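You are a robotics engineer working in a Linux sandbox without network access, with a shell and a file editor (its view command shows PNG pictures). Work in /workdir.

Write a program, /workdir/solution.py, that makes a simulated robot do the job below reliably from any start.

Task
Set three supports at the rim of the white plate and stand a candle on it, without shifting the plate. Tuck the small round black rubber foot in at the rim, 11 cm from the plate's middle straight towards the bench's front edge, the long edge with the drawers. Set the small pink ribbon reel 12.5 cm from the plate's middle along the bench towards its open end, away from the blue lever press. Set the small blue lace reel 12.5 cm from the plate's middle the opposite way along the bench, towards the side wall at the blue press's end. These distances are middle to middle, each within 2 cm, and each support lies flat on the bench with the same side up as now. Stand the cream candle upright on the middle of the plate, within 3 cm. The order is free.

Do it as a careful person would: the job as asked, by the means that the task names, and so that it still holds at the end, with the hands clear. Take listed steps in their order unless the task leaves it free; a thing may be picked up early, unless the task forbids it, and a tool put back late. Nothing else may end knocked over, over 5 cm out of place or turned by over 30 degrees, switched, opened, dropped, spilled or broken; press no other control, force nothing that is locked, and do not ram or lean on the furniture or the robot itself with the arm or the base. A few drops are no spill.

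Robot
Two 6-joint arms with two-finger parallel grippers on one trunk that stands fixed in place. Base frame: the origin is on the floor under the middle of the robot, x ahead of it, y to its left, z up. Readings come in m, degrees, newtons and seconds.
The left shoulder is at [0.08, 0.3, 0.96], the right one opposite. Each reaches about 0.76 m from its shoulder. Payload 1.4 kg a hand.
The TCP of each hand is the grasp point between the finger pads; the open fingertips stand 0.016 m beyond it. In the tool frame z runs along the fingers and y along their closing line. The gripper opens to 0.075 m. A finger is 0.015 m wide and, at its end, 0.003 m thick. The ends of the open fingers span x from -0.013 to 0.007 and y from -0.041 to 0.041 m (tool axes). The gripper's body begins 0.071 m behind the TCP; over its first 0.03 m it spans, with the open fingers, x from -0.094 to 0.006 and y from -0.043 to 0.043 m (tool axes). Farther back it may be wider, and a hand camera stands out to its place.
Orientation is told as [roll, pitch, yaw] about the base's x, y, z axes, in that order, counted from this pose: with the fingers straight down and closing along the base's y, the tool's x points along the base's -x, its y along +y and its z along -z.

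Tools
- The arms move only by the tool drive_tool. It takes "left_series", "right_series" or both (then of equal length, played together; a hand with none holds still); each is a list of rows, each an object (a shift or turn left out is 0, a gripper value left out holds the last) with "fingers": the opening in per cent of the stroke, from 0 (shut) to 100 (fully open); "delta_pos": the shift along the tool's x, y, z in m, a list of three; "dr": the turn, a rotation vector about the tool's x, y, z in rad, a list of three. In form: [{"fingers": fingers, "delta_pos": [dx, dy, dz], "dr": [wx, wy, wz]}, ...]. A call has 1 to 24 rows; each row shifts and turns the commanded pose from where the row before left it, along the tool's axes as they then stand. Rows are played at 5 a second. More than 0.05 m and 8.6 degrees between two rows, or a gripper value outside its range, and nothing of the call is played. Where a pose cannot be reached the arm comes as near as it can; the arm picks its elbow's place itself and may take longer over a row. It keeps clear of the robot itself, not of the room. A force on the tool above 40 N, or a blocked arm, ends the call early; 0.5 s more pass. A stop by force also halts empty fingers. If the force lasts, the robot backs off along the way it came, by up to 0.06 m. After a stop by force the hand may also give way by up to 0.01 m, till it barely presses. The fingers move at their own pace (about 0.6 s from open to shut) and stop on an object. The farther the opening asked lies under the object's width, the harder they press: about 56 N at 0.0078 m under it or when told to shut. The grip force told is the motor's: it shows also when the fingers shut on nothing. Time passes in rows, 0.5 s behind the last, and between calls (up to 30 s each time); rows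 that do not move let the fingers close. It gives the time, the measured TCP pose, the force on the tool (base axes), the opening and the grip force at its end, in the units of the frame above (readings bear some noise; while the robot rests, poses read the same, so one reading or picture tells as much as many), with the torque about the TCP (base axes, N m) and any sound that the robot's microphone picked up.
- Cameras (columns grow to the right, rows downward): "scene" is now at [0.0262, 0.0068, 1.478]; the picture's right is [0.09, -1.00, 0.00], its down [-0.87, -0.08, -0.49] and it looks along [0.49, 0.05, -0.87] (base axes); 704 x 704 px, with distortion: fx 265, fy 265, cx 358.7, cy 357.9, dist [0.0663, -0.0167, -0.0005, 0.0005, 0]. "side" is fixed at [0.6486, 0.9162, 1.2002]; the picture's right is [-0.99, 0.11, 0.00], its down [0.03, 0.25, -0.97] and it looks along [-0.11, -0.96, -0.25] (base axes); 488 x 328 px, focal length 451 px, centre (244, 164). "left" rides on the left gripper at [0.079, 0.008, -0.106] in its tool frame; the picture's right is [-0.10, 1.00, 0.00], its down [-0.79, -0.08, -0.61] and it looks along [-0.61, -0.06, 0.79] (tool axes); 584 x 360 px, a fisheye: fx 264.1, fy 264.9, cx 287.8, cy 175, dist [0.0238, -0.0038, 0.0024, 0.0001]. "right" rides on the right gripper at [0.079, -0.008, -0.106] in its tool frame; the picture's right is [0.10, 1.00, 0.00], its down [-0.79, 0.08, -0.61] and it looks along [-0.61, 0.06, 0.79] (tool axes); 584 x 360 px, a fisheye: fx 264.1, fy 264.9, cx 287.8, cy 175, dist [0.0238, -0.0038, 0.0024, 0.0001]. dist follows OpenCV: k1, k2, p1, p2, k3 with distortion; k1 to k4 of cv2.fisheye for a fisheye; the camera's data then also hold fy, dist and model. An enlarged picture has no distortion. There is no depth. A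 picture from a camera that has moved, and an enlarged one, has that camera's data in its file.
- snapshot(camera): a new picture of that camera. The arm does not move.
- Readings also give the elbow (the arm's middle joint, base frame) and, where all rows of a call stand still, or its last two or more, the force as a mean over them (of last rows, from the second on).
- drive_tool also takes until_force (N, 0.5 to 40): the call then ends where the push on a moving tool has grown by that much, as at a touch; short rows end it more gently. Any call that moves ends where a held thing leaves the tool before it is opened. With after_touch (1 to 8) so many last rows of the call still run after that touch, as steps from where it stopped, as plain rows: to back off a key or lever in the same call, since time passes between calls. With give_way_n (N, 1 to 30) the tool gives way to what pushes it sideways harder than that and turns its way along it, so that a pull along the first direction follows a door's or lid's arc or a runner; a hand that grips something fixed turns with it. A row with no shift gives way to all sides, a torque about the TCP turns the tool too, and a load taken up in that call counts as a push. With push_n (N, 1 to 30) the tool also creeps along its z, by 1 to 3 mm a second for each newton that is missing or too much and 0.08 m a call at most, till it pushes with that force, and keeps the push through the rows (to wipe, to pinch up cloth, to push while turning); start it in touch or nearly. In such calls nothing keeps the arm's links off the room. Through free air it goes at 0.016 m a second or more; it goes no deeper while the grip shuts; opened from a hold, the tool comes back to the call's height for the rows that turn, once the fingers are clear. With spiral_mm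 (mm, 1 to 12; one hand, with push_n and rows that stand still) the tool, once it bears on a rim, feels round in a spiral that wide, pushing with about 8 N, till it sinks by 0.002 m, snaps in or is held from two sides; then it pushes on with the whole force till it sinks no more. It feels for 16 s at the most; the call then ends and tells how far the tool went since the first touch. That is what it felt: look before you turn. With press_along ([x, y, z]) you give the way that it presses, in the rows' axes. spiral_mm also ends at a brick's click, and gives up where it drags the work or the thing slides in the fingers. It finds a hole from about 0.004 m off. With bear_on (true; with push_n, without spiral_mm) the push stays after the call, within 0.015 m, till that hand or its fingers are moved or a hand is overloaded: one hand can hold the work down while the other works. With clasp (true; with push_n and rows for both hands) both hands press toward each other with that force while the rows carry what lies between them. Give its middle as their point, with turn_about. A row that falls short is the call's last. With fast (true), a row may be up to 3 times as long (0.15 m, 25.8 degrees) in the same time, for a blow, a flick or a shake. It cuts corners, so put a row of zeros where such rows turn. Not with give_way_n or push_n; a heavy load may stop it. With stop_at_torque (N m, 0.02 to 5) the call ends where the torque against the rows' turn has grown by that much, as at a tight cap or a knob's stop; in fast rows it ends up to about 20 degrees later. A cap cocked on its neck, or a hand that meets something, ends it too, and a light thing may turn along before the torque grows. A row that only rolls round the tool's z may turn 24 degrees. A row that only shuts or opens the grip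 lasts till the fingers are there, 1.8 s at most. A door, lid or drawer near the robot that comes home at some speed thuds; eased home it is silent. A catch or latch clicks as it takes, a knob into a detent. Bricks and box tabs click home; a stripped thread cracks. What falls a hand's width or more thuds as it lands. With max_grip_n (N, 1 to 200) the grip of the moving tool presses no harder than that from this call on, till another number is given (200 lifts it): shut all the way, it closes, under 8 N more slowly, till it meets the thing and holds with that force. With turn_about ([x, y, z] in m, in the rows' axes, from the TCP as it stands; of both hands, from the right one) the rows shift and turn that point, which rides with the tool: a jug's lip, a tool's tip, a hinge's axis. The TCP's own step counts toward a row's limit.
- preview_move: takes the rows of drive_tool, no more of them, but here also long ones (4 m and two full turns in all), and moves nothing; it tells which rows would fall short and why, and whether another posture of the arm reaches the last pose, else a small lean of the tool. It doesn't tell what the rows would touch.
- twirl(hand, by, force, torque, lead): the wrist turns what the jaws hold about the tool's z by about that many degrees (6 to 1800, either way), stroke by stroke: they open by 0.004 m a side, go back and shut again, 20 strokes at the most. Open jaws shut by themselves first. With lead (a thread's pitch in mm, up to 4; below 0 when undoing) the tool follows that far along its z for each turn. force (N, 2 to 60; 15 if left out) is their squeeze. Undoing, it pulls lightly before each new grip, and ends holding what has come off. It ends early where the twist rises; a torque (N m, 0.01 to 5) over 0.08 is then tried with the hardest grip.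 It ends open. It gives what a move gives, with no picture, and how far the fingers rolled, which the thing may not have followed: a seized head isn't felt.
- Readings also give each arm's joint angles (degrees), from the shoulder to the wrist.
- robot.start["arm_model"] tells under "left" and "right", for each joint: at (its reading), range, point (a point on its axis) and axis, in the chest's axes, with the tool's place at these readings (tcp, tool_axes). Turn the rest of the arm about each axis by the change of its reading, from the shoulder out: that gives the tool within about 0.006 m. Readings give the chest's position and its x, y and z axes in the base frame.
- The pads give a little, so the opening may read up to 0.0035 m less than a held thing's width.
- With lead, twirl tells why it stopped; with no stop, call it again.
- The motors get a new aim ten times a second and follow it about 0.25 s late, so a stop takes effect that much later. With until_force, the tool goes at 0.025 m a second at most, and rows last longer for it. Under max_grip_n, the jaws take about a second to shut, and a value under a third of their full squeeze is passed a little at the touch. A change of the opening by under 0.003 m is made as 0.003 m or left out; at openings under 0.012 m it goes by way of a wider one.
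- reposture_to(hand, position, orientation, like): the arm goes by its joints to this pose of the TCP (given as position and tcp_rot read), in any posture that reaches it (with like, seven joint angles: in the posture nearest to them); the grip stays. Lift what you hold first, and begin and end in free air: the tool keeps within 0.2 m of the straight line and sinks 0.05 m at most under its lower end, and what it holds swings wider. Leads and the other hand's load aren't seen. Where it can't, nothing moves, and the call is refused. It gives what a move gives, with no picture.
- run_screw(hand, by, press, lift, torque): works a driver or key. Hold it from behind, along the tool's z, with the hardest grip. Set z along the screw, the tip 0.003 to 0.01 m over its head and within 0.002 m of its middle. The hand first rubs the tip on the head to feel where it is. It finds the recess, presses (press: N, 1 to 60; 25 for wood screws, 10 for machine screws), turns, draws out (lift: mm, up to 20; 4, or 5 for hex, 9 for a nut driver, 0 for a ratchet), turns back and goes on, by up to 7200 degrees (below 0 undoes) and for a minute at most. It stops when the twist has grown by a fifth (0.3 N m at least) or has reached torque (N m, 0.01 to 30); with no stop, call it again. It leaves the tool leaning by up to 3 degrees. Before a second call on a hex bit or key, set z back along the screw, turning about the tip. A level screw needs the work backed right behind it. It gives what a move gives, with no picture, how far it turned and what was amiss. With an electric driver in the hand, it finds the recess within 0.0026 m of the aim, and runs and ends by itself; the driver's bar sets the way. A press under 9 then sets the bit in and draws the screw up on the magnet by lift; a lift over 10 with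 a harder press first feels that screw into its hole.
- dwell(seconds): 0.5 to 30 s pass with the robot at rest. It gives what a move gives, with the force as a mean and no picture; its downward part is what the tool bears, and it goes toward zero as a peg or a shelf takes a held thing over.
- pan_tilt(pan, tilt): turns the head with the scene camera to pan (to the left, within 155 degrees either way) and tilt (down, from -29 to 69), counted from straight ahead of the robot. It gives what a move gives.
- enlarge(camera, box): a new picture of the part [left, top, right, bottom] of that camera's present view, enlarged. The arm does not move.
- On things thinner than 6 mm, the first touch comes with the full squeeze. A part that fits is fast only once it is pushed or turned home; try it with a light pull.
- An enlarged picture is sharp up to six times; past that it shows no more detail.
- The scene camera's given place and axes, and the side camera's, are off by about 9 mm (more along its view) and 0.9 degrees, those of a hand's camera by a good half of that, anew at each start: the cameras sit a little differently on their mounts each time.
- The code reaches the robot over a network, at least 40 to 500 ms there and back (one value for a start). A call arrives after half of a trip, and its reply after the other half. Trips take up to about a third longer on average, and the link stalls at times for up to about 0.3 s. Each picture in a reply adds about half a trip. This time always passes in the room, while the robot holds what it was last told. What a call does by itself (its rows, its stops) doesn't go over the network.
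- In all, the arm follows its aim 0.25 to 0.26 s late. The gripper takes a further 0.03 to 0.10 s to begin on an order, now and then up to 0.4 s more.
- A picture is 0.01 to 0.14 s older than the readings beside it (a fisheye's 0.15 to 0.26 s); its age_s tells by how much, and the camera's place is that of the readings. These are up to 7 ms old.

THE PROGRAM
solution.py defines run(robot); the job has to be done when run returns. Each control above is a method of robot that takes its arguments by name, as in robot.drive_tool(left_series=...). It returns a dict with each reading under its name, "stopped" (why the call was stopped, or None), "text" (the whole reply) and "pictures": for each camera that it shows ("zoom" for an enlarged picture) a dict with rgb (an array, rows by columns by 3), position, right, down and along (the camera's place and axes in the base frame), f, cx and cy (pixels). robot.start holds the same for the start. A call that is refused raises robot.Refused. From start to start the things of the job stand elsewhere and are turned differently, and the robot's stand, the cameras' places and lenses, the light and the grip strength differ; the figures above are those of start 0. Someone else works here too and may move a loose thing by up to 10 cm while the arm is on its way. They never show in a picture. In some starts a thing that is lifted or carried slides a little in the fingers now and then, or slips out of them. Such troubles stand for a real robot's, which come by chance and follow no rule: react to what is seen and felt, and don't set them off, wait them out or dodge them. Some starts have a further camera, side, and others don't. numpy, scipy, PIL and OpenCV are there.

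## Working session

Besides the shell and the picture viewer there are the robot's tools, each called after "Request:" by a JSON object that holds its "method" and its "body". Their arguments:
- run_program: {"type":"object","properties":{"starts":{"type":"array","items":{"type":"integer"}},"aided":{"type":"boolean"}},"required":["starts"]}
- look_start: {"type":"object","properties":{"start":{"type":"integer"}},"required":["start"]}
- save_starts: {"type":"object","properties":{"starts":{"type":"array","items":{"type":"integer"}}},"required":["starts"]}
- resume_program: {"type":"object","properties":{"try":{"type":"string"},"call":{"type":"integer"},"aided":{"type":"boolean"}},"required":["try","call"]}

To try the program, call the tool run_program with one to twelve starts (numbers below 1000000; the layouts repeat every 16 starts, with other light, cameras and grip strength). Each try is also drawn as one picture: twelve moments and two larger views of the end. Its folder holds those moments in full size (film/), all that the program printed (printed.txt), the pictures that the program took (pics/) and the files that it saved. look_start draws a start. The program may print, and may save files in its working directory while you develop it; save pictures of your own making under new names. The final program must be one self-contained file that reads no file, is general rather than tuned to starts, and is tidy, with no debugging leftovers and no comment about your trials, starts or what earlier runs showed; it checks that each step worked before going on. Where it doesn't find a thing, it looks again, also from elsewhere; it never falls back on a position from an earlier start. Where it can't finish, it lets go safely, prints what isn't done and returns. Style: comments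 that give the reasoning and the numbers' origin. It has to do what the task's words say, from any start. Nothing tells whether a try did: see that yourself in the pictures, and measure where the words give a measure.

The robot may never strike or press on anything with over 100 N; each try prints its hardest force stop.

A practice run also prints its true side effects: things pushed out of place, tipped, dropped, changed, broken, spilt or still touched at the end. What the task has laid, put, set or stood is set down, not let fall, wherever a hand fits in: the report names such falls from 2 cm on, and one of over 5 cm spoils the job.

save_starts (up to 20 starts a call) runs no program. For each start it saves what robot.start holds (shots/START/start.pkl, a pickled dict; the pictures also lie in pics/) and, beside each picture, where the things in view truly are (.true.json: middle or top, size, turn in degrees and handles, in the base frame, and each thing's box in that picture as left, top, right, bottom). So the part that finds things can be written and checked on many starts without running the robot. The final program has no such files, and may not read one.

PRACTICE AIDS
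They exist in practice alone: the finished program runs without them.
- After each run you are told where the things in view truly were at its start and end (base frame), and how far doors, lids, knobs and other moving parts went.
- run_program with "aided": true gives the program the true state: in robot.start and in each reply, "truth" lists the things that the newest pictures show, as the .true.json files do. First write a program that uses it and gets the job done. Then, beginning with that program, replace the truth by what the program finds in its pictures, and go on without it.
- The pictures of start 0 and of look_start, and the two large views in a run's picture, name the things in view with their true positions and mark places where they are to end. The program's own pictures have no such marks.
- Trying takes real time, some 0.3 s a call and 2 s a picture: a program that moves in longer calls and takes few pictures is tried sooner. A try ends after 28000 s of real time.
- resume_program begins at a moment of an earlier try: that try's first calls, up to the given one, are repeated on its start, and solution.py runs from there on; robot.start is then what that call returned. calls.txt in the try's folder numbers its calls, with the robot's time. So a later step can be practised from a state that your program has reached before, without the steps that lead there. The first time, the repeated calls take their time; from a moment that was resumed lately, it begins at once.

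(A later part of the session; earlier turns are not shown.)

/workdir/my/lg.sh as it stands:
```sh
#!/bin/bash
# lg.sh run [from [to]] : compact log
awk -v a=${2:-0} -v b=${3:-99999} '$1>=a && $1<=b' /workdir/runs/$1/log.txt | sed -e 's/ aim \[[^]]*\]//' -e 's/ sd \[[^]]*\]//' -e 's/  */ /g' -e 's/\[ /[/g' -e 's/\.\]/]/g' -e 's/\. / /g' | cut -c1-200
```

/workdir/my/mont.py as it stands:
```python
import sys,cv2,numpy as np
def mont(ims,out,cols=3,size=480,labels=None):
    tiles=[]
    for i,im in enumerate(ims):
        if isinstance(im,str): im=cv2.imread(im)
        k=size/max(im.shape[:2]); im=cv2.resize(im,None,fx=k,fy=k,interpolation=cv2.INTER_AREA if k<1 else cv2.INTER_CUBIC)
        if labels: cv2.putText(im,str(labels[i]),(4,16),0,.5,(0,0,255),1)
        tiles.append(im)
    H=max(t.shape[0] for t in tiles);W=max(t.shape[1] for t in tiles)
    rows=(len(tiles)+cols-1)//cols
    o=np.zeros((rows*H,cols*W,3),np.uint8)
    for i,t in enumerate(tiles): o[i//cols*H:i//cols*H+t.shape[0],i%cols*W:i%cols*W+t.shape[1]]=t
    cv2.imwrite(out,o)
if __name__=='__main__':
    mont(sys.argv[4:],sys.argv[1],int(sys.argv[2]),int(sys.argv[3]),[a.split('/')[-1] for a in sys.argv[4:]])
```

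```bash
cd /workdir && ls runs; ls runs/007* ; nproc; free -g; my/lg.sh $(ls runs | tail -1) | grep -v ' mv ' | head -150
```

```text
002_start0
003_start0
004_start1
004_start12
004_start13
004_start3
004_start4
004_start6
005_start1
006_start1
007_start1
calls.txt
film
film.png
log.pkl
log.txt
pics
printed.txt
solution.py
2
               total        used        free      shared  buff/cache   available
Mem:               3           0           3           0           0           3
Swap:              0           0           0
 11.6 #9 SURVEY [599 -4] ang 0.0 cand [-76 273] e[3.3 1.6] ribb [-98 274] e[4.5 3.4] lace [-103 -79] e[0.8 -0.5] rubb [39 -250] e[0.3 -0.1]
 27.1 mount left [2.3 -4.6 -10.5]
 27.1 #19 see plate OK score 0.97 seen 0.72 agree 1.00 d [14.5 -33.4 16.9] lean [-2.9 1.8]
 27.1 cor plate True miss [-14.5 33.4 -16.9] [1.8 2.9] shift [-11.6 22.2 -3 ] twist [-0.8 3.3 -1.7]
 43.8 mount right [-7.5 -3.8 1.5]
 43.8 #30 see plate OK score 1.00 seen 0.76 agree 1.00 d [18.7 -22.3 -7.8] lean [0.7 3.6]
 43.8 cor plate True miss [-18.7 22.3 7.8] [3.6 -0.7] shift [-18.1 5.8 0.7] twist [-3.2 -2.2 -0.6]
 49.0 PLAN candle 0.1 left ('pick 0.0', array([-4., 50]), 0.075) 0.1s
 56.6 #37 see candle OK score 0.95 seen 1.00 agree 1.00 d [3.4 12.7 7.2] lean [0.3 -2.1]
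 56.6 cor candle True miss [-3.4 -12.7 -7.2] [-2.1 -0.3] shift [-15.1 9.9 -10.1] twist [-1.2 3.2 -3.8]
 61.3 #41 see candle OK score 0.91 seen 1.00 agree 0.99 d [0.6 1.8 0.4] lean [-0.7 -0.7]
 61.3 cor candle True miss [-0.6 -1.8 -0.4] [-0.7 0.7] shift [-15.4 8.2 -10.5] twist [-1.5 3.1 -4.4]
 65.8 #45 see candle OK score 0.94 seen 1.00 agree 0.99 d [0.7 -0.5 -0.4] lean [-1 -0.6]
 65.8 cor candle True miss [-0.7 0.5 0.4] [-0.6 1 ] shift [-15.7 8.8 -10.1] twist [-1.4 3.3 -4.4]
 71.8 ROUTE hold [50.7 -0 47.4] end [0 0 0] [-29 50] h 0.040 len 0.28/0.28 5
 74.6 #51 see candle OK score 0.96 seen 0.65 agree 1.00 d [0.3 0.1 0.8] lean [-0.2 -0.4]
 74.6 #51 see plate OK score 1.00 seen 0.99 agree 0.99 d [10.8 0.5 -2.4] lean [-0.8 -0.4]
 74.6 cor plate True miss [-10.8 -0.5 2.4] [-0.4 0.8] shift [-21.4 9.8 -8.6] twist [-0.6 3.9 -4.3]
 78.1 #54 see candle OK score 0.91 seen 0.64 agree 0.98 d [-0.7 -0.1 -0.6] lean [-0.7 -0.4]
 78.1 #54 see plate OK score 1.00 seen 1.00 agree 1.00 d [-3.7 -2.2 0.1] lean [0.2 -0 ]
 78.1 cor plate True miss [3.7 2.2 -0.1] [-0 -0.2] shift [-16.3 12.4 -8.6] twist [-0.3 3.8 -3.9]
 81.6 #57 see candle OK score 0.83 seen 0.65 agree 1.00 d [-0.2 0.8 -0.5] lean [-0.2 -0.8]
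 81.6 #57 see plate OK score 1.00 seen 0.76 agree 1.00 d [-1.5 -1 1.4] lean [0.1 0.1]
 81.6 cor plate True miss [1.5 1 -1.4] [0.1 -0.1] shift [-14.5 13.4 -9.9] twist [-0.1 3.8 -3.7]
 84.1 #59 see candle OK score 0.81 seen 0.65 agree 0.98 d [-0.1 -0.6 0.1] lean [-0.6 0 ]
 84.1 #59 see plate OK score 0.95 seen 0.56 agree 1.00 d [0.2 -1.3 -0.2] lean [-0.2 0.6]
 84.1 cor plate True miss [-0.2 1.3 0.2] [0.6 0.2] shift [-14.5 14.1 -9.6] twist [-0.2 3.9 -3.6]
 87.6 #62 see candle OK score 0.88 seen 0.65 agree 1.00 d [-0 -0.2 -0.1] lean [-0.4 0.2]
 87.6 #62 see plate OK score 0.64 seen 0.35 agree 1.00 d [0 -0.2 2 ] lean [-0.1 0.8]
 87.6 cor plate True miss [-0 0.2 -2 ] [0.8 0.1] shift [-14.9 14.8 -11.6] twist [-0.3 3.9 -3.5]
 87.6 DOWN cost 0.0 open 0.075 hold [51.3 -0.2 47.1]
 105.6 #77 SURVEY [599 -4] ang 0.0 cand [2 -2] e[0.8 -0.5] ribb [-98 274] e[4.5 3.4] lace [-103 -78] e[0.9 -0.5] rubb [39 -250] e[0.3 -0.1]
 105.6 PLAN ribbon reel 3.8 left ('pick 0.2', array([-4., 44]), 0.059) 0.2s
 118.2 #84 see ribbon reel OK score 0.90 seen 1.00 agree 1.00 d [-1 8.3 -1.5] lean [0.5 -1.9]
 118.2 cor ribbon reel True miss [1 -8.3 1.5] [-1.9 -0.5] shift [-13.9 7.1 -10.3] twist [-0 3.8 -3.7]
 121.4 #87 see ribbon reel OK score 0.81 seen 1.00 agree 1.00 d [0.7 -0.1 -0.5] lean [-0.1 -1.9]
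 121.4 cor ribbon reel True miss [-0.7 0.1 0.5] [-1.9 0.1] shift [-14.3 7.4 -9.9] twist [0.2 3.8 -3.8]
 125.8 #91 see ribbon reel OK score 0.75 seen 1.00 agree 0.98 d [0.2 0.2 -0.1] lean [0 -1.5]
 125.8 cor ribbon reel True miss [-0.2 -0.2 0.1] [-1.5 -0 ] shift [-14.4 7.3 -9.9] twist [0.2 3.8 -4 ]
 132.1 ROUTE hold [7.6 0 17.9] end [0 7 0] [-66 44] h 0.030 len 0.27/0.27 5
 134.5 #97 see ribbon reel OK score 0.99 seen 0.55 agree 0.94 d [-5.6 0.4 2.2] lean [1.1 -1.5]
 134.5 #97 see plate OK score 0.75 seen 0.72 agree 0.81 d [-17.3 14.4 -5.9] lean [0.4 -0.3]
 134.5 cor plate True miss [17.3 -14.4 5.9] [-0.3 -0.4] shift [-10.8 4.5 -3.1] twist [0.1 3.6 -4.3]
 134.5 ROUTE hold [10.2 0 12.5] end [0 10 0] [-65 44] h 0.030 len 0.27/0.27 5
 137.2 #100 see ribbon reel OK score 0.95 seen 0.57 agree 0.97 d [2.1 0.8 -1.7] lean [0.5 -3.9]
 137.2 #100 see plate OK score 0.73 seen 0.75 agree 0.85 d [4.9 -4.7 -2.5] lean [-0.1 -0.4]
 137.2 cor plate True miss [-4.9 4.7 2.5] [-0.4 0.1] shift [-12.1 5.6 -3.6] twist [0.2 3.6 -4.5]
 140.8 #103 see ribbon reel OK score 0.84 seen 0.71 agree 0.68 d [-7.2 -8.7 0.5] lean [4.4 0.8]
 140.8 #103 see plate OK score 0.81 seen 1.00 agree 0.89 d [6.8 -8.4 -1.3] lean [-0.7 -0.2]
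 140.8 cor plate True miss [-6.8 8.4 1.3] [-0.2 0.7] shift [-15.8 12.4 -2.3] twist [0.5 3.9 -4.4]
 144.3 #106 see ribbon reel OK score 0.69 seen 0.72 agree 0.71 d [-4.5 -10.1 -1.7] lean [6.2 0.1]
 144.3 #106 see plate OK score 0.77 seen 0.70 agree 0.88 d [-1.7 25.3 5.6] lean [-2 -0.7]
 144.3 cor plate True miss [1.7 -25.3 -5.6] [-0.7 2 ] shift [-18.9 11.6 -3.2] twist [0.6 4.4 -5 ]
 147.8 #109 see ribbon reel NO score 0.14
 147.8 #109 see plate OK score 0.82 seen 0.60 agree 0.79 d [0 19.1 4.4] lean [-1.8 -1.1]
 147.8 cor plate True miss [-0 -19.1 -4.4] [-1.1 1.8] shift [-20.4 6.3 -5.7] twist [0.7 4.6 -5.8]
 150.2 #111 see ribbon reel NO score -0.18
 150.2 #111 see plate OK score 0.69 seen 0.49 agree 1.00 d [-1.5 -10 -4 ] lean [-0.2 -1.5]
 150.2 cor plate True miss [1.5 10 4 ] [-1.5 0.2] shift [-20.3 8.3 -5.6] twist [1.1 4.2 -5.9]
 150.2 DOWN cost 6.0 open 0.048 hold [9.9 1 15.1]
 172.0 #129 SURVEY [599 -4] ang 0.0 cand [2 -1] e[0.8 -0.4] ribb [6 11] e[3.6 0.2] lace [-103 -78] e[0.9 -0.5] rubb [39 -250] e[0.3 -0 ]
 172.0 PLAN lace reel 4.1 right ('pick 0.3', array([-4., 44]), 0.059) 0.2s
 183.9 #135 see lace reel OK score 0.93 seen 1.00 agree 1.00 d [3.1 -1.3 0.6] lean [-0.6 0.4]
 183.9 cor lace reel True miss [-3.1 1.3 -0.6] [0.4 0.6] shift [-21 7.3 0.2] twist [-3 -2.2 -0.2]
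 187.2 #138 see lace reel OK score 0.92 seen 1.00 agree 1.00 d [1 -1.2 -1.7] lean [0.6 0.5]
 187.2 cor lace reel True miss [-1 1.2 1.7] [0.5 -0.6] shift [-21.5 8.6 1.4] twist [-2.8 -2.2 0.2]
 190.5 #141 see lace reel OK score 0.93 seen 1.00 agree 1.00 d [2.1 -0.4 -1.9] lean [1.6 0.7]
 190.5 cor lace reel True miss [-2.1 0.4 1.9] [0.7 -1.6] shift [-22.7 8.9 2.6] twist [-2.8 -2.2 0.3]
 197.8 ROUTE hold [11 -0 17.4] end [0 -10 0] [65 44] h 0.020 len 0.12/0.12 3
 200.1 #148 see lace reel OK score 1.00 seen 0.62 agree 1.00 d [-3.4 0.3 1.3] lean [0 0.2]
 200.1 #148 see plate OK score 0.87 seen 1.00 agree 0.93 d [1.1 2.2 0.2] lean [-1.1 0.2]
 200.1 cor plate True miss [-1.1 -2.2 -0.2] [0.2 1.1] shift [-23.1 7.1 3.3] twist [-2.8 -1.3 0.5]
 204.8 #151 see lace reel OK score 1.00 seen 0.62 agree 1.00 d [0.3 -0 -0.5] lean [-0.3 -0 ]
 204.8 #151 see plate OK score 0.73 seen 0.59 agree 0.87 d [-5.8 -22.4 0.4] lean [1.6 0.5]
 204.8 cor plate True miss [5.8 22.4 -0.4] [0.5 -1.6] shift [-22.5 8.2 4.9] twist [-2.7 -1.6 0.4]
 209.4 #154 see lace reel OK score 0.97 seen 0.60 agree 1.00 d [0.3 0.1 -0.1] lean [-0.7 0.2]
 209.4 #154 see plate OK score 0.63 seen 0.46 agree 1.00 d [2.2 -20.4 2.1] lean [1.5 1.2]
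 209.4 cor plate True miss [-2.2 20.4 -2.1] [1.2 -1.5] shift [-20.8 9.2 4.7] twist [-2.5 -2 0.2]
 209.4 DOWN cost 5.2 open 0.048 hold [12.5 -0.3 14.8]
 228.6 #170 SURVEY [599 -4] ang 0.0 cand [2 -1] e[0.8 -0.4] ribb [6 11] e[3.5 0.2] lace [2 -14] e[1 0.1] rubb [39 -250] e[0.3 -0 ]
 228.6 PLAN rubber foot 5.9 right ('pick 0.0', array([6., 41]), 0.049) 0.4s
 241.6 #177 see rubber foot OK score 1.00 seen 1.00 agree 1.00 d [0.2 2.5 0.9] lean [-1 0.1]
 241.6 cor rubber foot True miss [-0.2 -2.5 -0.9] [0.1 1 ] shift [-20.7 6.8 3.7] twist [-2.5 -2 0.2]
 245.9 #181 see rubber foot OK score 1.00 seen 1.00 agree 1.00 d [0.4 1.4 -0.3] lean [-0.8 -0.2]
 245.9 cor rubber foot True miss [-0.4 -1.4 0.3] [-0.2 0.8] shift [-20.7 5.4 3.9] twist [-2.7 -2 0 ]
 250.2 #185 see rubber foot OK score 1.00 seen 1.00 agree 1.00 d [0.1 0.4 0.4] lean [-1.3 -0.3]
 250.2 cor rubber foot True miss [-0.1 -0.4 -0.4] [-0.3 1.3] shift [-20.6 5 3.4] twist [-2.7 -2 -0 ]
 256.6 ROUTE hold [6.4 -0 15.7] end [-12.5 0 0 ] [3 41] h 0.020 len 0.27/0.26 5
 259.1 #191 see rubber foot OK score 0.91 seen 0.44 agree 1.00 d [2.1 0.4 -0.4] lean [-1.3 -0.2]
 259.1 #191 see plate OK score 0.87 seen 0.93 agree 0.92 d [2 3.5 -1.7] lean [-0.3 0.1]
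 259.1 cor plate True miss [-2 -3.5 1.7] [0.1 0.3] shift [-21.7 2.2 4.8] twist [-2.9 -1.7 0 ]
 262.8 #194 see rubber foot OK score 0.83 seen 0.46 agree 1.00 d [-1.3 -0.2 -0.1] lean [-1 0.1]
 262.8 #194 see plate OK score 0.89 seen 0.72 agree 0.90 d [-4.4 -9 2.1] lean [-0.2 0.4]
 262.8 cor plate True miss [4.4 9 -2.1] [0.4 0.2] shift [-21.7 3 4.4] twist [-2.9 -1.6 0.1]
 266.3 #197 see rubber foot OK score 0.92 seen 0.44 agree 1.00 d [-0.2 -0.6 0.2] lean [-1.3 0.2]
 266.3 #197 see plate OK score 0.85 seen 0.68 agree 0.96 d [-0.7 -3.5 2.9] lean [-0.5 0.1]
 266.3 cor plate True miss [0.7 3.5 -2.9] [0.1 0.5] shift [-20.4 5.8 2.3] twist [-3.1 -1.4 -0 ]
 270.0 #200 see rubber foot OK score 0.75 seen 0.31 agree 1.00 d [-34.9 -4.6 14.7] lean [-0.9 -0.6]
 270.0 #200 see plate OK score 0.70 seen 0.54 agree 0.70 d [-41.3 -23.4 10.1] lean [1.7 0.1]
 270.0 cor plate False miss [41.3 23.4 -10.1] [0.1 -1.7] shift [-20.4 5.8 2.3] twist [-3.1 -1.4 -0 ]
 270.0 ROUTE hold [23.3 -2.6 -17.8] end [-12.5 0 0 ] [107 41] h 0.020 len 0.11/0.08 3
 272.9 #203 see rubber foot OK score 0.65 seen 0.44 agree 1.00 d [30.5 4.2 -13.3] lean [0.6 0.5]
 272.9 #203 see plate OK score 0.70 seen 0.41 agree 0.88 d [-22 -6.7 4.9] lean [0.2 0.4]
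 272.9 cor plate True miss [22 6.7 -4.9] [0.4 -0.2] shift [-12.9 -1.2 -0.3] twist [-3.7 -1.3 -0.7]
 272.9 ROUTE hold [8.9 -0.6 12.4] end [-12.5 0 0 ] [3 41] h 0.020 len 0.08/0.08 3
 276.0 #206 see rubber foot OK score 0.83 seen 0.40 agree 1.00 d [-10.2 -2.6 4.8] lean [-1.2 2.7]
 276.0 #206 see plate OK score 0.77 seen 0.57 agree 0.78 d [-27.3 -21.7 4.7] lean [2.4 -0.9]
 276.0 cor plate False miss [27.3 21.7 -4.7] [-0.9 -2.4] shift [-12.9 -1.2 -0.3] twist [-3.7 -1.3 -0.7]
 276.0 ROUTE hold [13.5 -2.3 2 ] end [-12.5 0 0 ] [67 41] h 0.020 len 0.11/0.08 3
 278.8 #209 see rubber foot OK score 0.83 seen 0.38 agree 1.00 d [1.3 -0.6 -0.9] lean [-1.4 3 ]
 278.8 #209 see plate OK score 0.73 seen 0.57 agree 0.74 d [-26.7 -21.7 5.1] lean [1.8 -0.8]
 278.8 cor plate False miss [26.7 21.7 -5.1] [-0.8 -1.8] shift [-12.9 -1.2 -0.3] twist [-3.7 -1.3 -0.7]
 283.2 #212 see rubber foot OK score 0.74 seen 0.42 agree 1.00 d [6.5 9 -3.9] lean [0.5 -0 ]
 283.2 #212 see plate OK score 0.84 seen 0.75 agree 0.92 d [8.9 -2.1 -5.5] lean [0.6 -0.4]
 283.2 cor plate True miss [-8.9 2.1 5.5] [-0.4 -0.6] shift [-20.2 1.6 3.7] twist [-3.3 -1.5 -0.8]
 283.2 ROUTE hold [7.8 0.4 13.3] end [-12.5 0 0 ] [3 41] h 0.020 len 0.05/0.05 3
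 285.9 #215 see rubber foot OK score 0.93 seen 0.46 agree 1.00 d [3.3 1.9 -1.3] lean [-0.7 -0.4]
 285.9 #215 see plate OK score 0.85 seen 0.72 agree 0.93 d [2.1 -0.2 -0.5] lean [0.3 -0.2]
 285.9 cor plate True miss [-2.1 0.2 0.5] [-0.2 -0.3] shift [-21.4 2 3.7] twist [-3.2 -1.5 -0.8]
 289.6 #218 see rubber foot OK score 0.71 seen 0.33 agree 1.00 d [-29.5 -12.8 12.8] lean [-0.9 -3.2]
 289.6 #218 see plate OK score 0.87 seen 0.50 agree 0.97 d [5.2 -2.4 2.2] lean [-0.6 -0 ]
 289.6 cor plate True miss [-5.2 2.4 -2.2] [-0 0.6] shift [-21.2 3.4 1.8] twist [-3.2 -1.4 -0.8]
 289.6 ROUTE hold [21.6 -2 -13.9] end [-10 0 0] [99 41] h 0.030 len 0.06/0.06 3
 291.4 #220 see rubber foot OK score 0.63 seen 0.33 agree 1.00 d [-4.5 -1 1.4] lean [0.7 -2 ]
 291.4 #220 see plate OK score 0.84 seen 0.51 agree 0.95 d [6 -1.2 -0.1] lean [-0.5 -0 ]
 291.4 cor plate True miss [-6 1.2 0.1] [-0 0.5] shift [-21.2 3.6 1.6] twist [-3.2 -1.3 -0.7]
 295.1 #222 see rubber foot OK score 0.65 seen 0.46 agree 1.00 d [16.2 29 -12.6] lean [-0.7 0.1]
 295.1 #222 see plate OK score 0.84 seen 0.72 agree 0.90 d [2.1 -1.2 -6.2] lean [1.4 0.6]
 295.1 cor plate True miss [-2.1 1.2 6.2] [0.6 -1.4] shift [-23.2 4.8 5.6] twist [-2.8 -1.5 -0.8]
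 295.1 DOWN cost 0.0 open 0.032 hold [7.8 -0.3 13.6]
 317.3 #241 SURVEY [599 -4] ang 0.0 cand [2 -1] e[0.8 -0.5] ribb [6 11] e[3.6 0.2] lace [2 -14] e[1 0.1] rubb [-30 26] e[1.7 0.2]
 317.3 PLAN rubber foot 6.1 left ('pick 0.0', array([-27., 41]), 0.049) 0.5s
 331.2 #248 see rubber foot OK score 1.00 seen 1.00 agree 1.00 d [-8.9 -10.1 4.2] lean [1.7 3.4]
 331.2 cor rubber foot True miss [8.9 10.1 -4.2] [3.4 -1.7] shift [-12.2 18.9 -9.2] twist [1.2 4.2 -5.6]
 334.5 #251 see rubber foot OK score 1.00 seen 1.00 agree 1.00 d [-1.3 -1.1 0.3] lean [1.3 3 ]
 334.5 cor rubber foot True miss [1.3 1.1 -0.3] [3 -1.3] shift [-11.2 20 -9.4] twist [1.3 4.2 -5.4]
 338.9 #255 see rubber foot OK score 1.00 seen 1.00 agree 1.00 d [1.5 3 0.6] lean [1.1 3.4]
 338.9 cor rubber foot True miss [-1.5 -3 -0.6] [3.4 -1.1] shift [-12.6 17.2 -9.9] twist [0.8 4.2 -5.6]
 346.6 ROUTE hold [7.8 0 16.2] end [-12.5 0 0 ] [-4 41] h 0.020 len 0.03/0.03 3
 349.2 #262 see rubber foot OK score 0.89 seen 0.48 agree 0.96 d [1.7 -1.5 -0.6] lean [-0.1 1.7]
 349.2 #262 see plate OK score 0.76 seen 0.50 agree 1.00 d [10.8 0.1 -7.1] lean [2.1 2.9]
 349.2 cor plate True miss [-10.8 -0.1 7.1] [2.9 -2.1] shift [-13.9 16.4 -8 ] twist [-0.7 3.5 -4.2]
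 352.5 #265 see rubber foot OK score 0.93 seen 0.48 agree 0.96 d [1.3 -0.1 -0 ] lean [-1.8 1.6]
 352.5 #265 see plate OK score 0.90 seen 0.59 agree 0.96 d [-1 -2.7 -3.8] lean [1.6 1.7]
 352.5 cor plate True miss [1 2.7 3.8] [1.7 -1.6] shift [-14 18.4 -6.6] twist [-1.1 3 -3.4]
 354.8 #267 see rubber foot OK score 0.93 seen 0.46 agree 1.00 d [-2.6 1.1 1.1] lean [-1 0.4]
 354.8 #267 see plate OK score 0.87 seen 0.60 agree 0.94 d [-2.3 -1.1 -3.8] lean [1.8 1.7]
 354.8 cor plate True miss [2.3 1.1 3.8] [1.7 -1.8] shift [-13.7 19.1 -5.3] twist [-1.5 2.6 -3 ]
 354.8 DOWN cost 6.6 open 0.038 hold [6.9 0.6 16.4]
 376.6 #285 SURVEY [599 -4] ang 0.0 cand [2 -1] e[0.8 -0.5] ribb [6 11] e[3.6 0.2] lace [2 -14] e[1 0.2] rubb [-11 -3] e[2.5 0 ]
```

```bash
cd /workdir && cat my/see.py; cat my/lay.py | head -40; python3 my/lay.py 2>/dev/null | head -40
```

```text
# usage: see.py run calls... : redraws (and refits with the present code) the sightings
import sys,warnings; sys.path.insert(0,'/workdir/my')
import pickle,numpy as np,cv2
from mont import mont
exec(''.join(open('/workdir/src/'+f).read() for f in('a_head.py','b_vision.py','c_bench.py','d_arm.py')))
np.set_printoptions(suppress=True,linewidth=200,precision=1)
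def load(run):
    D=pickle.load(open(f'/workdir/runs/{run}/log.pkl','rb')); D['pics']={n:list(r['pictures'].values())[0] for n,_,k,r in D['log'] if r.get('pictures')}; return D
def view_of(D,e):
    p=D['pics'][e['n']]; v=View(p,e['origin'],e['axes']); v.blind=np.unpackbits(e['blind'])[:v.blind.size].reshape(v.blind.shape); return v.balance(e['base'])
def draw(v,im,name,base,axis,col):
    for p in v.project(outline(name,base,axis,v.origin,20)[0]): cv2.circle(im,tuple(int(round(a-.5)) for a in np.clip(p,-9e3,9e3)),1,col,-1)
def picture(v,e,f):
    im=v.picture['rgb'][:,:,::-1].copy(); im[v.blind>0]=im[v.blind>0]*.6+[60,0,0]
    draw(v,im,e['name'],e['base'],e['args'][0] if e['args'] else UP,(0,0,255))
    if f: draw(v,im,e['name'],f[0],f[1],(0,200,0))
    return im
if __name__=='__main__':
    ims=[];lab=[];like='-l' in sys.argv
    for a in sys.argv[1:]:
        if a=='-l': continue
        if 'start' in a: D=load(a); run=a; continue
        n,_,nm=a.partition(':')
        for e in D['seen']:
            if e['n']==int(n) and e['name'].startswith(nm):
                v=view_of(D,e); f=measure(v,e['name'],e['base'],*e['args'],**e['kw'])
                print(run,n,e['name'],f and ((f.base-e['base'])*1000,np.degrees(f.axis[:2]),round(f.seen,2),round(f.agree,2)))
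                ims.append(picture(v,e,f or e['fit'])); lab.append(f'{run[4:]} {n} {e["name"]}')
                if like: ims.append((np.nan_to_num(v.likeness(e['name']),nan=.3)*255).astype(np.uint8)[...,None].repeat(3,-1)); lab.append('')
    mont(ims,'/workdir/my/m.png',2 if len(ims)<5 or like else 3,584 if len(ims)<5 else 480,lab)
import json,glob,numpy as np
def things(s):
    d={}
    for f in glob.glob(f'shots/{s}/pics/*.true.json'):
        for t in json.load(open(f))['things']: d.setdefault(t['name'],t)
    return d
if __name__=='__main__':
  for s in range(16):
    d=things(s)
    f=lambda n:('%.3f,%6.3f'%tuple(d[n]['centre'][:2])) if n in d else '   ?        '
    e=d['bench front edge']; 
    print('%2d'%s,'P',f('plate'),'C',f('candle'),'Rib',f('ribbon reel'),'Lace',f('lace reel'),'Ft',f('rubber foot'),'Soap',f('laundry soap bar'),'Test',f('battery tester'),'edge %.2f end %.2f'%(e['top'][0]-.115,e['top'][1]+e['size'][0]/2))
 0 P 0.651, 0.044 C 0.564, 0.415 Rib 0.468, 0.344 Lace 0.479,-0.097 Ft 0.575,-0.382 Soap 0.460,-0.359 Test 0.503,-0.499 edge 0.39 end 0.49
 1 P 0.618,-0.012 C 0.539, 0.259 Rib 0.515, 0.384 Lace 0.514,-0.215 Ft 0.547,-0.262 Soap 0.410,-0.391 Test 0.453,-0.531 edge 0.34 end 0.44
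 2 P 0.665,-0.051 C 0.493, 0.368 Rib 0.442, 0.273 Lace 0.407,-0.152 Ft 0.547,-0.365 Soap 0.460,-0.395 Test 0.503,-0.535 edge 0.39 end 0.44
 3 P 0.677, 0.104 C 0.484, 0.456 Rib 0.412, 0.370 Lace 0.495,-0.118 Ft 0.564,-0.333 Soap 0.460,-0.355 Test 0.503,-0.495 edge 0.39 end 0.59
 4 P 0.549,-0.087 C 0.512, 0.277 Rib 0.524, 0.350 Lace 0.337,-0.239 Ft 0.481,-0.308 Soap 0.357,-0.391 Test 0.403,-0.523 edge 0.29 end 0.49
 5 P 0.548,-0.012 C 0.448, 0.219 Rib 0.423, 0.363 Lace 0.442,-0.255 Ft 0.496,-0.344 Soap 0.360,-0.430 Test 0.403,-0.570 edge 0.29 end 0.39
 6 P 0.615,-0.054 C 0.506, 0.340 Rib 0.427, 0.227 Lace 0.438,-0.333 Ft 0.524,-0.375 Soap 0.410,-0.520 Test 0.453,-0.660 edge 0.34 end 0.34
 7 P 0.558,-0.176 C 0.481, 0.255 Rib 0.412, 0.099 Lace 0.447,-0.340 Ft 0.452,-0.438 Soap 0.360,-0.505 Test 0.403,-0.645 edge 0.29 end 0.44
 8 P 0.664,-0.040 C 0.566, 0.345 Rib 0.576, 0.267 Lace 0.439,-0.334 Ft 0.585,-0.310 Soap 0.460,-0.432 Test 0.503,-0.572 edge 0.39 end 0.44
 9 P 0.598,-0.098 C 0.530, 0.314 Rib 0.390, 0.169 Lace 0.448,-0.191 Ft 0.529,-0.304 Soap 0.410,-0.431 Test 0.453,-0.571 edge 0.34 end 0.44
10 P 0.648, 0.075 C 0.620, 0.386 Rib 0.481, 0.309 Lace 0.606,-0.205 Ft 0.549,-0.303 Soap 0.460,-0.351 Test 0.503,-0.491 edge 0.39 end 0.44
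11 P 0.575, 0.036 C 0.448, 0.394 Rib 0.401, 0.237 Lace 0.528,-0.141 Ft 0.491,-0.292 Soap 0.360,-0.360 Test 0.403,-0.500 edge 0.29 end 0.44
12 P 0.666,-0.109 C 0.547, 0.339 Rib 0.550, 0.136 Lace 0.483,-0.384 Ft 0.547,-0.267 Soap 0.432,-0.470 Test 0.475,-0.610 edge 0.39 end 0.44
13 P 0.641,-0.052 C 0.552, 0.316 Rib 0.466, 0.330 Lace 0.471,-0.126 Ft 0.546,-0.400 Soap 0.410,-0.392 Test 0.453,-0.532 edge 0.34 end 0.49
14 P 0.639,-0.007 C 0.504, 0.433 Rib 0.450, 0.260 Lace 0.474,-0.325 Ft 0.542,-0.352 Soap 0.410,-0.350 Test 0.453,-0.490 edge 0.34 end 0.44
15 P 0.633,-0.133 C 0.548, 0.214 Rib 0.481, 0.130 Lace 0.371,-0.180 Ft 0.537,-0.340 Soap 0.410,-0.446 Test 0.453,-0.586 edge 0.34 end 0.39
```

```bash
cd /workdir && python3 my/see.py 007_start1 97:plate 106:plate 151:plate 154:plate 200:plate 206:plate 218:plate 262:plate 267:plate
```

```text
007_start1 97 plate (array([ 15.1, -19.5, -13.5]), array([-0.5, -0.7]), np.float64(0.8), np.float64(0.88))
007_start1 106 plate (array([ 2.7, -5.9, -1.7]), array([-0.6, -0.8]), np.float64(0.76), np.float64(0.77))
007_start1 151 plate (array([-10.3, -46.2,   4.4]), array([1.6, 1.1]), np.float64(0.6), np.float64(0.92))
007_start1 154 plate (array([  1.1, -16.2,   1.3]), array([1.5, 1.1]), np.float64(0.44), np.float64(1.0))
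007_start1 200 plate (array([-34.8, -17.8,   9.2]), array([ 1.2, -0. ]), np.float64(0.48), np.float64(0.74))
007_start1 206 plate (array([-25.1, -19.6,   4.3]), array([ 2.3, -1. ]), np.float64(0.54), np.float64(0.84))
007_start1 218 plate (array([ 5.5, -2.4,  2.2]), array([-0.6, -0. ]), np.float64(0.5), np.float64(0.98))
007_start1 262 plate (array([10.8,  0.1, -7.1]), array([2. , 2.9]), np.float64(0.5), np.float64(1.0))
007_start1 267 plate (array([-2.4, -1.2, -3.8]), array([1.8, 1.7]), np.float64(0.6), np.float64(0.94))
```

View /workdir/my/m.png

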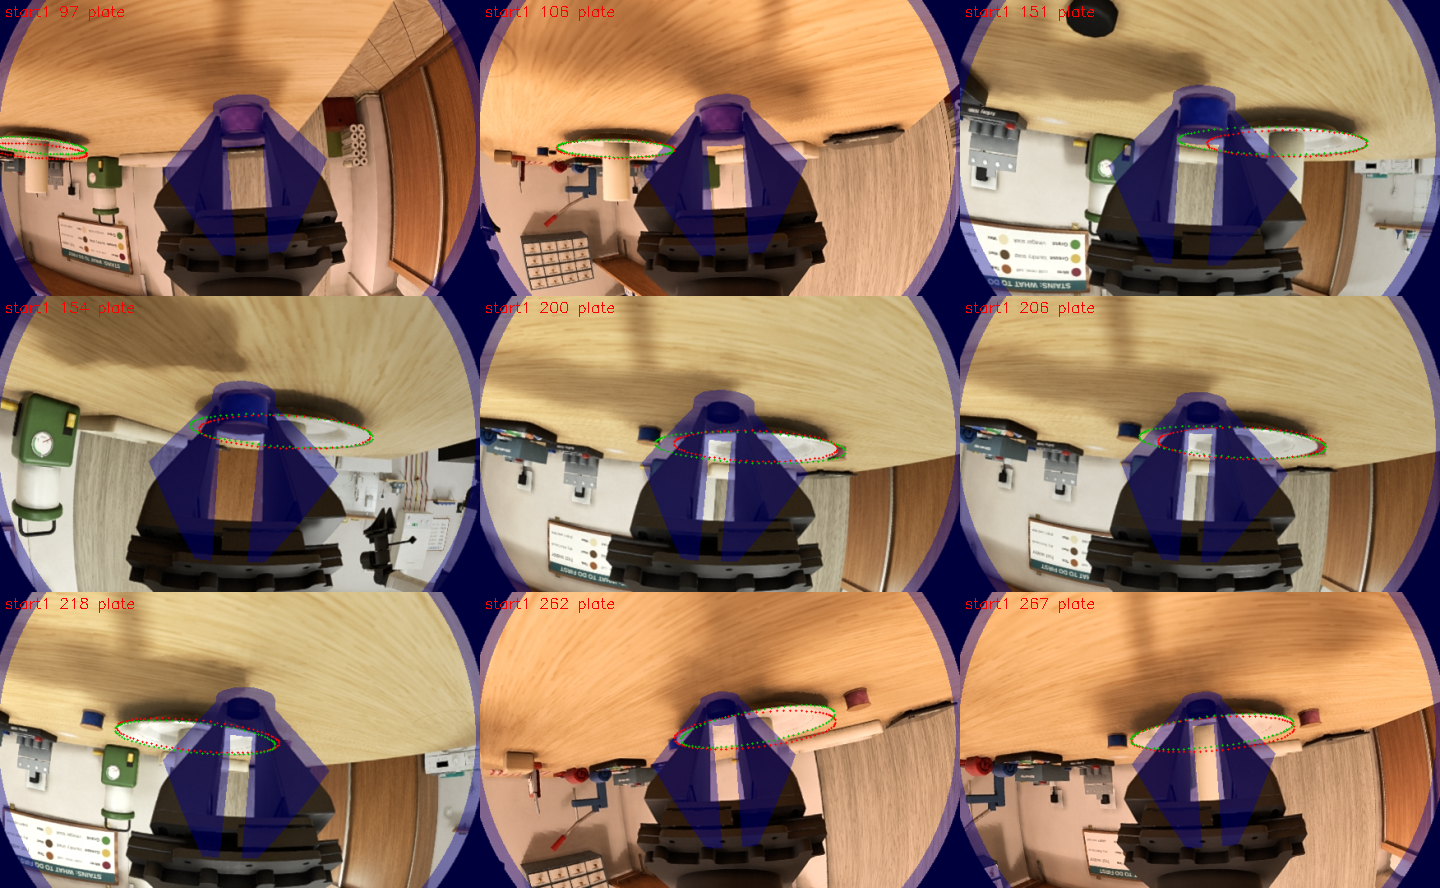

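```bash
cd /workdir && my/lg.sh 007_start1 106 172 | grep -v -E 'see|cor' ; my/lg.sh 007_start1 209.5 228 | grep -v -E 'see|cor'
```

```text
 113.5 #79 mv l [439 399 1013] [-4 44] err [-1.7 1.4 4.5] [0.2 -0.2 0.7] F [1.4, 0.4, 3.0] w 59.1 st 0.0
 114.5 #80 mv l [439 399 1013] [-4 44] err [-0.2 0.3 -1.7] [-0.3 0.2 -0 ] F [1.2, 0.1, 2.8] w 59.1 st 0.0
 116.1 #81 mv l [439 399 937] [-4 44] err [2.4 -0.6 0.9] [0.1 -0.2 -0.4] F [-0.5, 0.9, 2.6] w 59.1 st 0.0
 117.2 #82 mv l [439 399 937] [-4 44] err [-0.5 -0.5 -3.1] [-0.1 0.2 -0.4] F [0.7, -0.2, 0.4] w 59.1 st 0.0
 118.2 #83 mv l [439 399 937] [-4 44] err [-0.5 0 -3 ] [0.3 0.4 0.2] F [0.2, 1.0, 0.0] w 59.1 st 0.0
 120.4 #85 mv l [470 397 905] [-4 44] err [-3.7 -1 0.8] [-0.1 0.1 -0.2] F [-3.4, -0.6, -0.4] w 59.1 st 0.0
 121.4 #86 mv l [470 397 905] [-4 44] err [-0.1 0.1 -0.6] [-0.1 0.2 -0.2] F [-4.4, -0.1, -0.1] w 59.1 st 0.0
 123.7 #88 mv l [495 396 879] [-4 44] err [-0.3 0.8 1.5] [0.1 0.1 -0 ] F [-3.8, -0.6, 0.4] w 59.1 st 0.0
 124.7 #89 mv l [495 396 879] [-4 44] err [2.2 -0 2.2] [0.2 -0.5 0.3] F [-2.6, -0.4, -0.5] w 59.1 st 0.0
 125.8 #90 mv l [495 396 879] [-4 44] err [2 0.1 1.3] [0 -0.4 0.2] F [-0.6, 0.1, 0.9] w 59.1 st 0.0
 127.4 #92 mv l [495 396 879] [-4 44] err [2 0.9 0.9] [0.2 -0.5 0 ] F [0.1, 0.6, 2.1] w 59.1 st 0.0
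 128.4 #93 mv l [495 396 879] [-4 44] err [0.6 -0.6 0.1] [0 -0.1 -0.1] F [2.4, 1.4, 0.5] w 59.1 st 0.0
 132.1 ROUTE hold [7.6 0 17.9] end [0 7 0] [-66 44] h 0.030 len 0.27/0.27 5
 133.4 #95 mv l [494 395 908] [-4 44] err [-3.8 -1.2 -10.8] [-0.5 1.4 0 ] F [0.5, -0.3, -2.9] w 30.6 st 0.0
 134.5 #96 mv l [494 395 908] [-4 44] err [-0.1 0.9 -0.8] [-0 0.2 0.1] F [4.9, 1.3, -1.9] w 30.6 st 0.0
 134.5 ROUTE hold [10.2 0 12.5] end [0 10 0] [-65 44] h 0.030 len 0.27/0.27 5
 136.1 #98 mv l [497 393 906] [-3 44] err [2.9 -0 9.4] [0.1 -1 0 ] F [1.7, 0.7, 1.4] w 30.6 st 0.0
 137.2 #99 mv l [497 393 906] [-3 44] err [0.2 0.6 3.8] [0.2 -0.7 0.1] F [-3.1, -0.6, 0.5] w 30.6 st 0.0
 139.7 #101 mv l [520 330 908] [-19 44] err [-1.7 1.8 -3.6] [0.2 0.5 0.4] F [-5.3, -0.1, -0.4] w 30.6 st 0.0
 140.8 #102 mv l [520 330 908] [-19 44] err [-1.1 -0.3 -3.2] [0.3 0.3 0.1] F [-3.3, 0.2, -0.2] w 30.6 st 0.0
 143.2 #104 mv l [546 269 908] [-34 44] err [0.7 0.3 4.9] [-0.2 -0.6 0.1] F [-4.7, -0.2, -0.6] w 30.6 st 0.0
 144.3 #105 mv l [546 269 908] [-34 44] err [-0.3 -0.2 -1.4] [-0.1 0.3 -0.3] F [-4.7, -0.7, 0.1] w 30.6 st 0.0
 146.8 #107 mv l [571 207 908] [-50 44] err [1.4 1 1.7] [0.1 -0.5 0.1] F [-8.5, 0.4, -1.0] w 30.6 st 0.0
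 147.8 #108 mv l [571 207 908] [-50 44] err [0.5 0.1 0.1] [-0 -0 0] F [-5.5, 0.4, -1.1] w 30.6 st 0.0
 150.2 #110 mv l [597 146 908] [-65 44] err [0.5 -0.2 0.1] [0.3 0.1 -0 ] F [-10.9, 0.6, -1.5] w 30.6 st 0.0
 150.2 DOWN cost 6.0 open 0.048 hold [9.9 1 15.1]
 152.4 #112 mv l [597 134 886] [-65 44] err [-0.1 -1.9 4.6] [-0.7 0.1 -1 ] F [-5.3, 1.2, 1.5] w 30.6 st 0.0
 153.4 #113 mv l [597 134 886] [-65 44] err [0.9 -0.1 -2.9] [0 0.1 -0 ] F [10.9, -0.7, 2.7] w 30.6 st 0.0
 154.4 #114 mv l [597 134 886] [-65 44] err [0.7 -0.1 -3 ] [0 0.1 -0 ] F [5.2, 0.4, 1.5] w 30.6 st 0.0
 155.5 #115 mv l [597 134 881] [-65 44] err [0.6 -0.4 1.8] [-0.2 -0.5 0.3] F [-2.6, 0.8, 1.5] w 30.6 st 0.0
 156.7 #116 mv l [597 134 881] [-65 44] err [0.4 -0 2 ] [-0.3 -0.4 0.3] F [-0.3, 1.0, 0.7] w 30.6 st 0.0
 157.8 #117 mv l [597 134 881] [-65 44] err [-1.9 0.5 1.4] [0.2 0.3 0 ] F [-7.0, 0.5, -1.0] w 30.6 st 0.0
 158.8 #118 mv l [597 134 880] [-65 44] err [-0.1 0.1 1.8] [0.2 0.1 -0 ] F [-8.9, 2.4, 0.9] w 30.6 st 0.0
 159.9 #119 mv l [597 134 880] [-65 44] err [-0.1 -0 1.9] [0.2 0 0 ] F [-2.1, 1.0, 2.8] w 30.6 st 0.0
 160.9 #120 mv l [597 134 884] [-65 44] err [0 0 -1.8] [0 -0 0] F [-4.4, 1.3, 1.6] w 30.6 st 0.0
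 164.2 #122 mv l [588 152 902] [-65 44] err [-0.6 -1.8 -15.1] [0.9 1.2 0 ] F [6.0, -0.6, -0.2] w 47.7 st 0.0
 166.0 #123 mv l [574 184 936] [-65 44] err [-0.4 0.8 -0.6] [0.1 0.4 -0 ] F [2.5, -0.8, -1.5] w 47.7 st 0.0
 170.6 #124 mv l [270 580 1040] [50 20] err [-0.5 -0.1 8.1] [1 -0.6 -0.8] F [-4.2, -4.9, -6.0] w 47.7 st 0.0
 172.0 #129 SURVEY [599 -4] ang 0.0 cand [2 -1] e[0.8 -0.4] ribb [6 11] e[3.6 0.2] lace [-103 -78] e[0.9 -0.5] rubb [39 -250] e[0.3 -0 ]
 172.0 PLAN lace reel 4.1 right ('pick 0.3', array([-4., 44]), 0.059) 0.2s
 211.4 #155 mv r [599 -140 887] [65 44] err [0.1 -2.3 2.5] [0.4 -0 0.2] F [-0.8, -1.4, 2.0] w 30.6 st 0.1
 212.4 #156 mv r [599 -140 887] [65 44] err [-1.5 -0.4 -4 ] [0.2 0.6 0.4] F [-14.5, -1.9, -1.6] w 30.6 st 0.1
 213.5 #157 mv r [599 -140 887] [65 44] err [-0.4 0.2 -4.9] [-0.4 0.3 -0.3] F [-1.9, -0.9, 0.3] w 30.6 st 0.1
 214.6 #158 mv r [599 -140 880] [65 44] err [1.1 0.3 0.6] [-0.3 -0.1 -0.3] F [3.4, -0.3, 0.5] w 30.6 st 0.0
 215.6 #159 mv r [599 -140 879] [65 44] err [1.2 0.8 1.5] [0.2 -0.3 0 ] F [7.7, 0.3, 1.6] w 30.6 st 0.0
 216.7 #160 mv r [599 -140 878] [65 44] err [1.4 0.9 1.4] [0.3 -0.5 0.1] F [1.1, 0.5, 0.6] w 30.6 st 0.0
 217.7 #161 mv r [600 -139 882] [65 45] err [-0.4 -0.5 -1.9] [-0.2 -0.1 -0.1] F [-4.2, -1.0, -0.9] w 30.6 st 0.0
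 221.1 #163 mv r [590 -159 904] [65 44] err [-1.3 0.7 -10.3] [-0.3 1.4 -0.2] F [-0.2, 0.0, -2.2] w 47.7 st 0.0
 222.5 #164 mv r [575 -191 937] [65 44] err [0.6 0.1 -0.4] [-0 0.2 -0 ] F [6.1, 1.1, -0.5] w 47.7 st 0.0
 227.2 #165 mv r [270 -580 1040] [-50 20] err [1.1 0.4 11 ] [-1.2 0.1 1.3] F [-4.2, 5.3, -4.9] w 47.7 st 0.0
```

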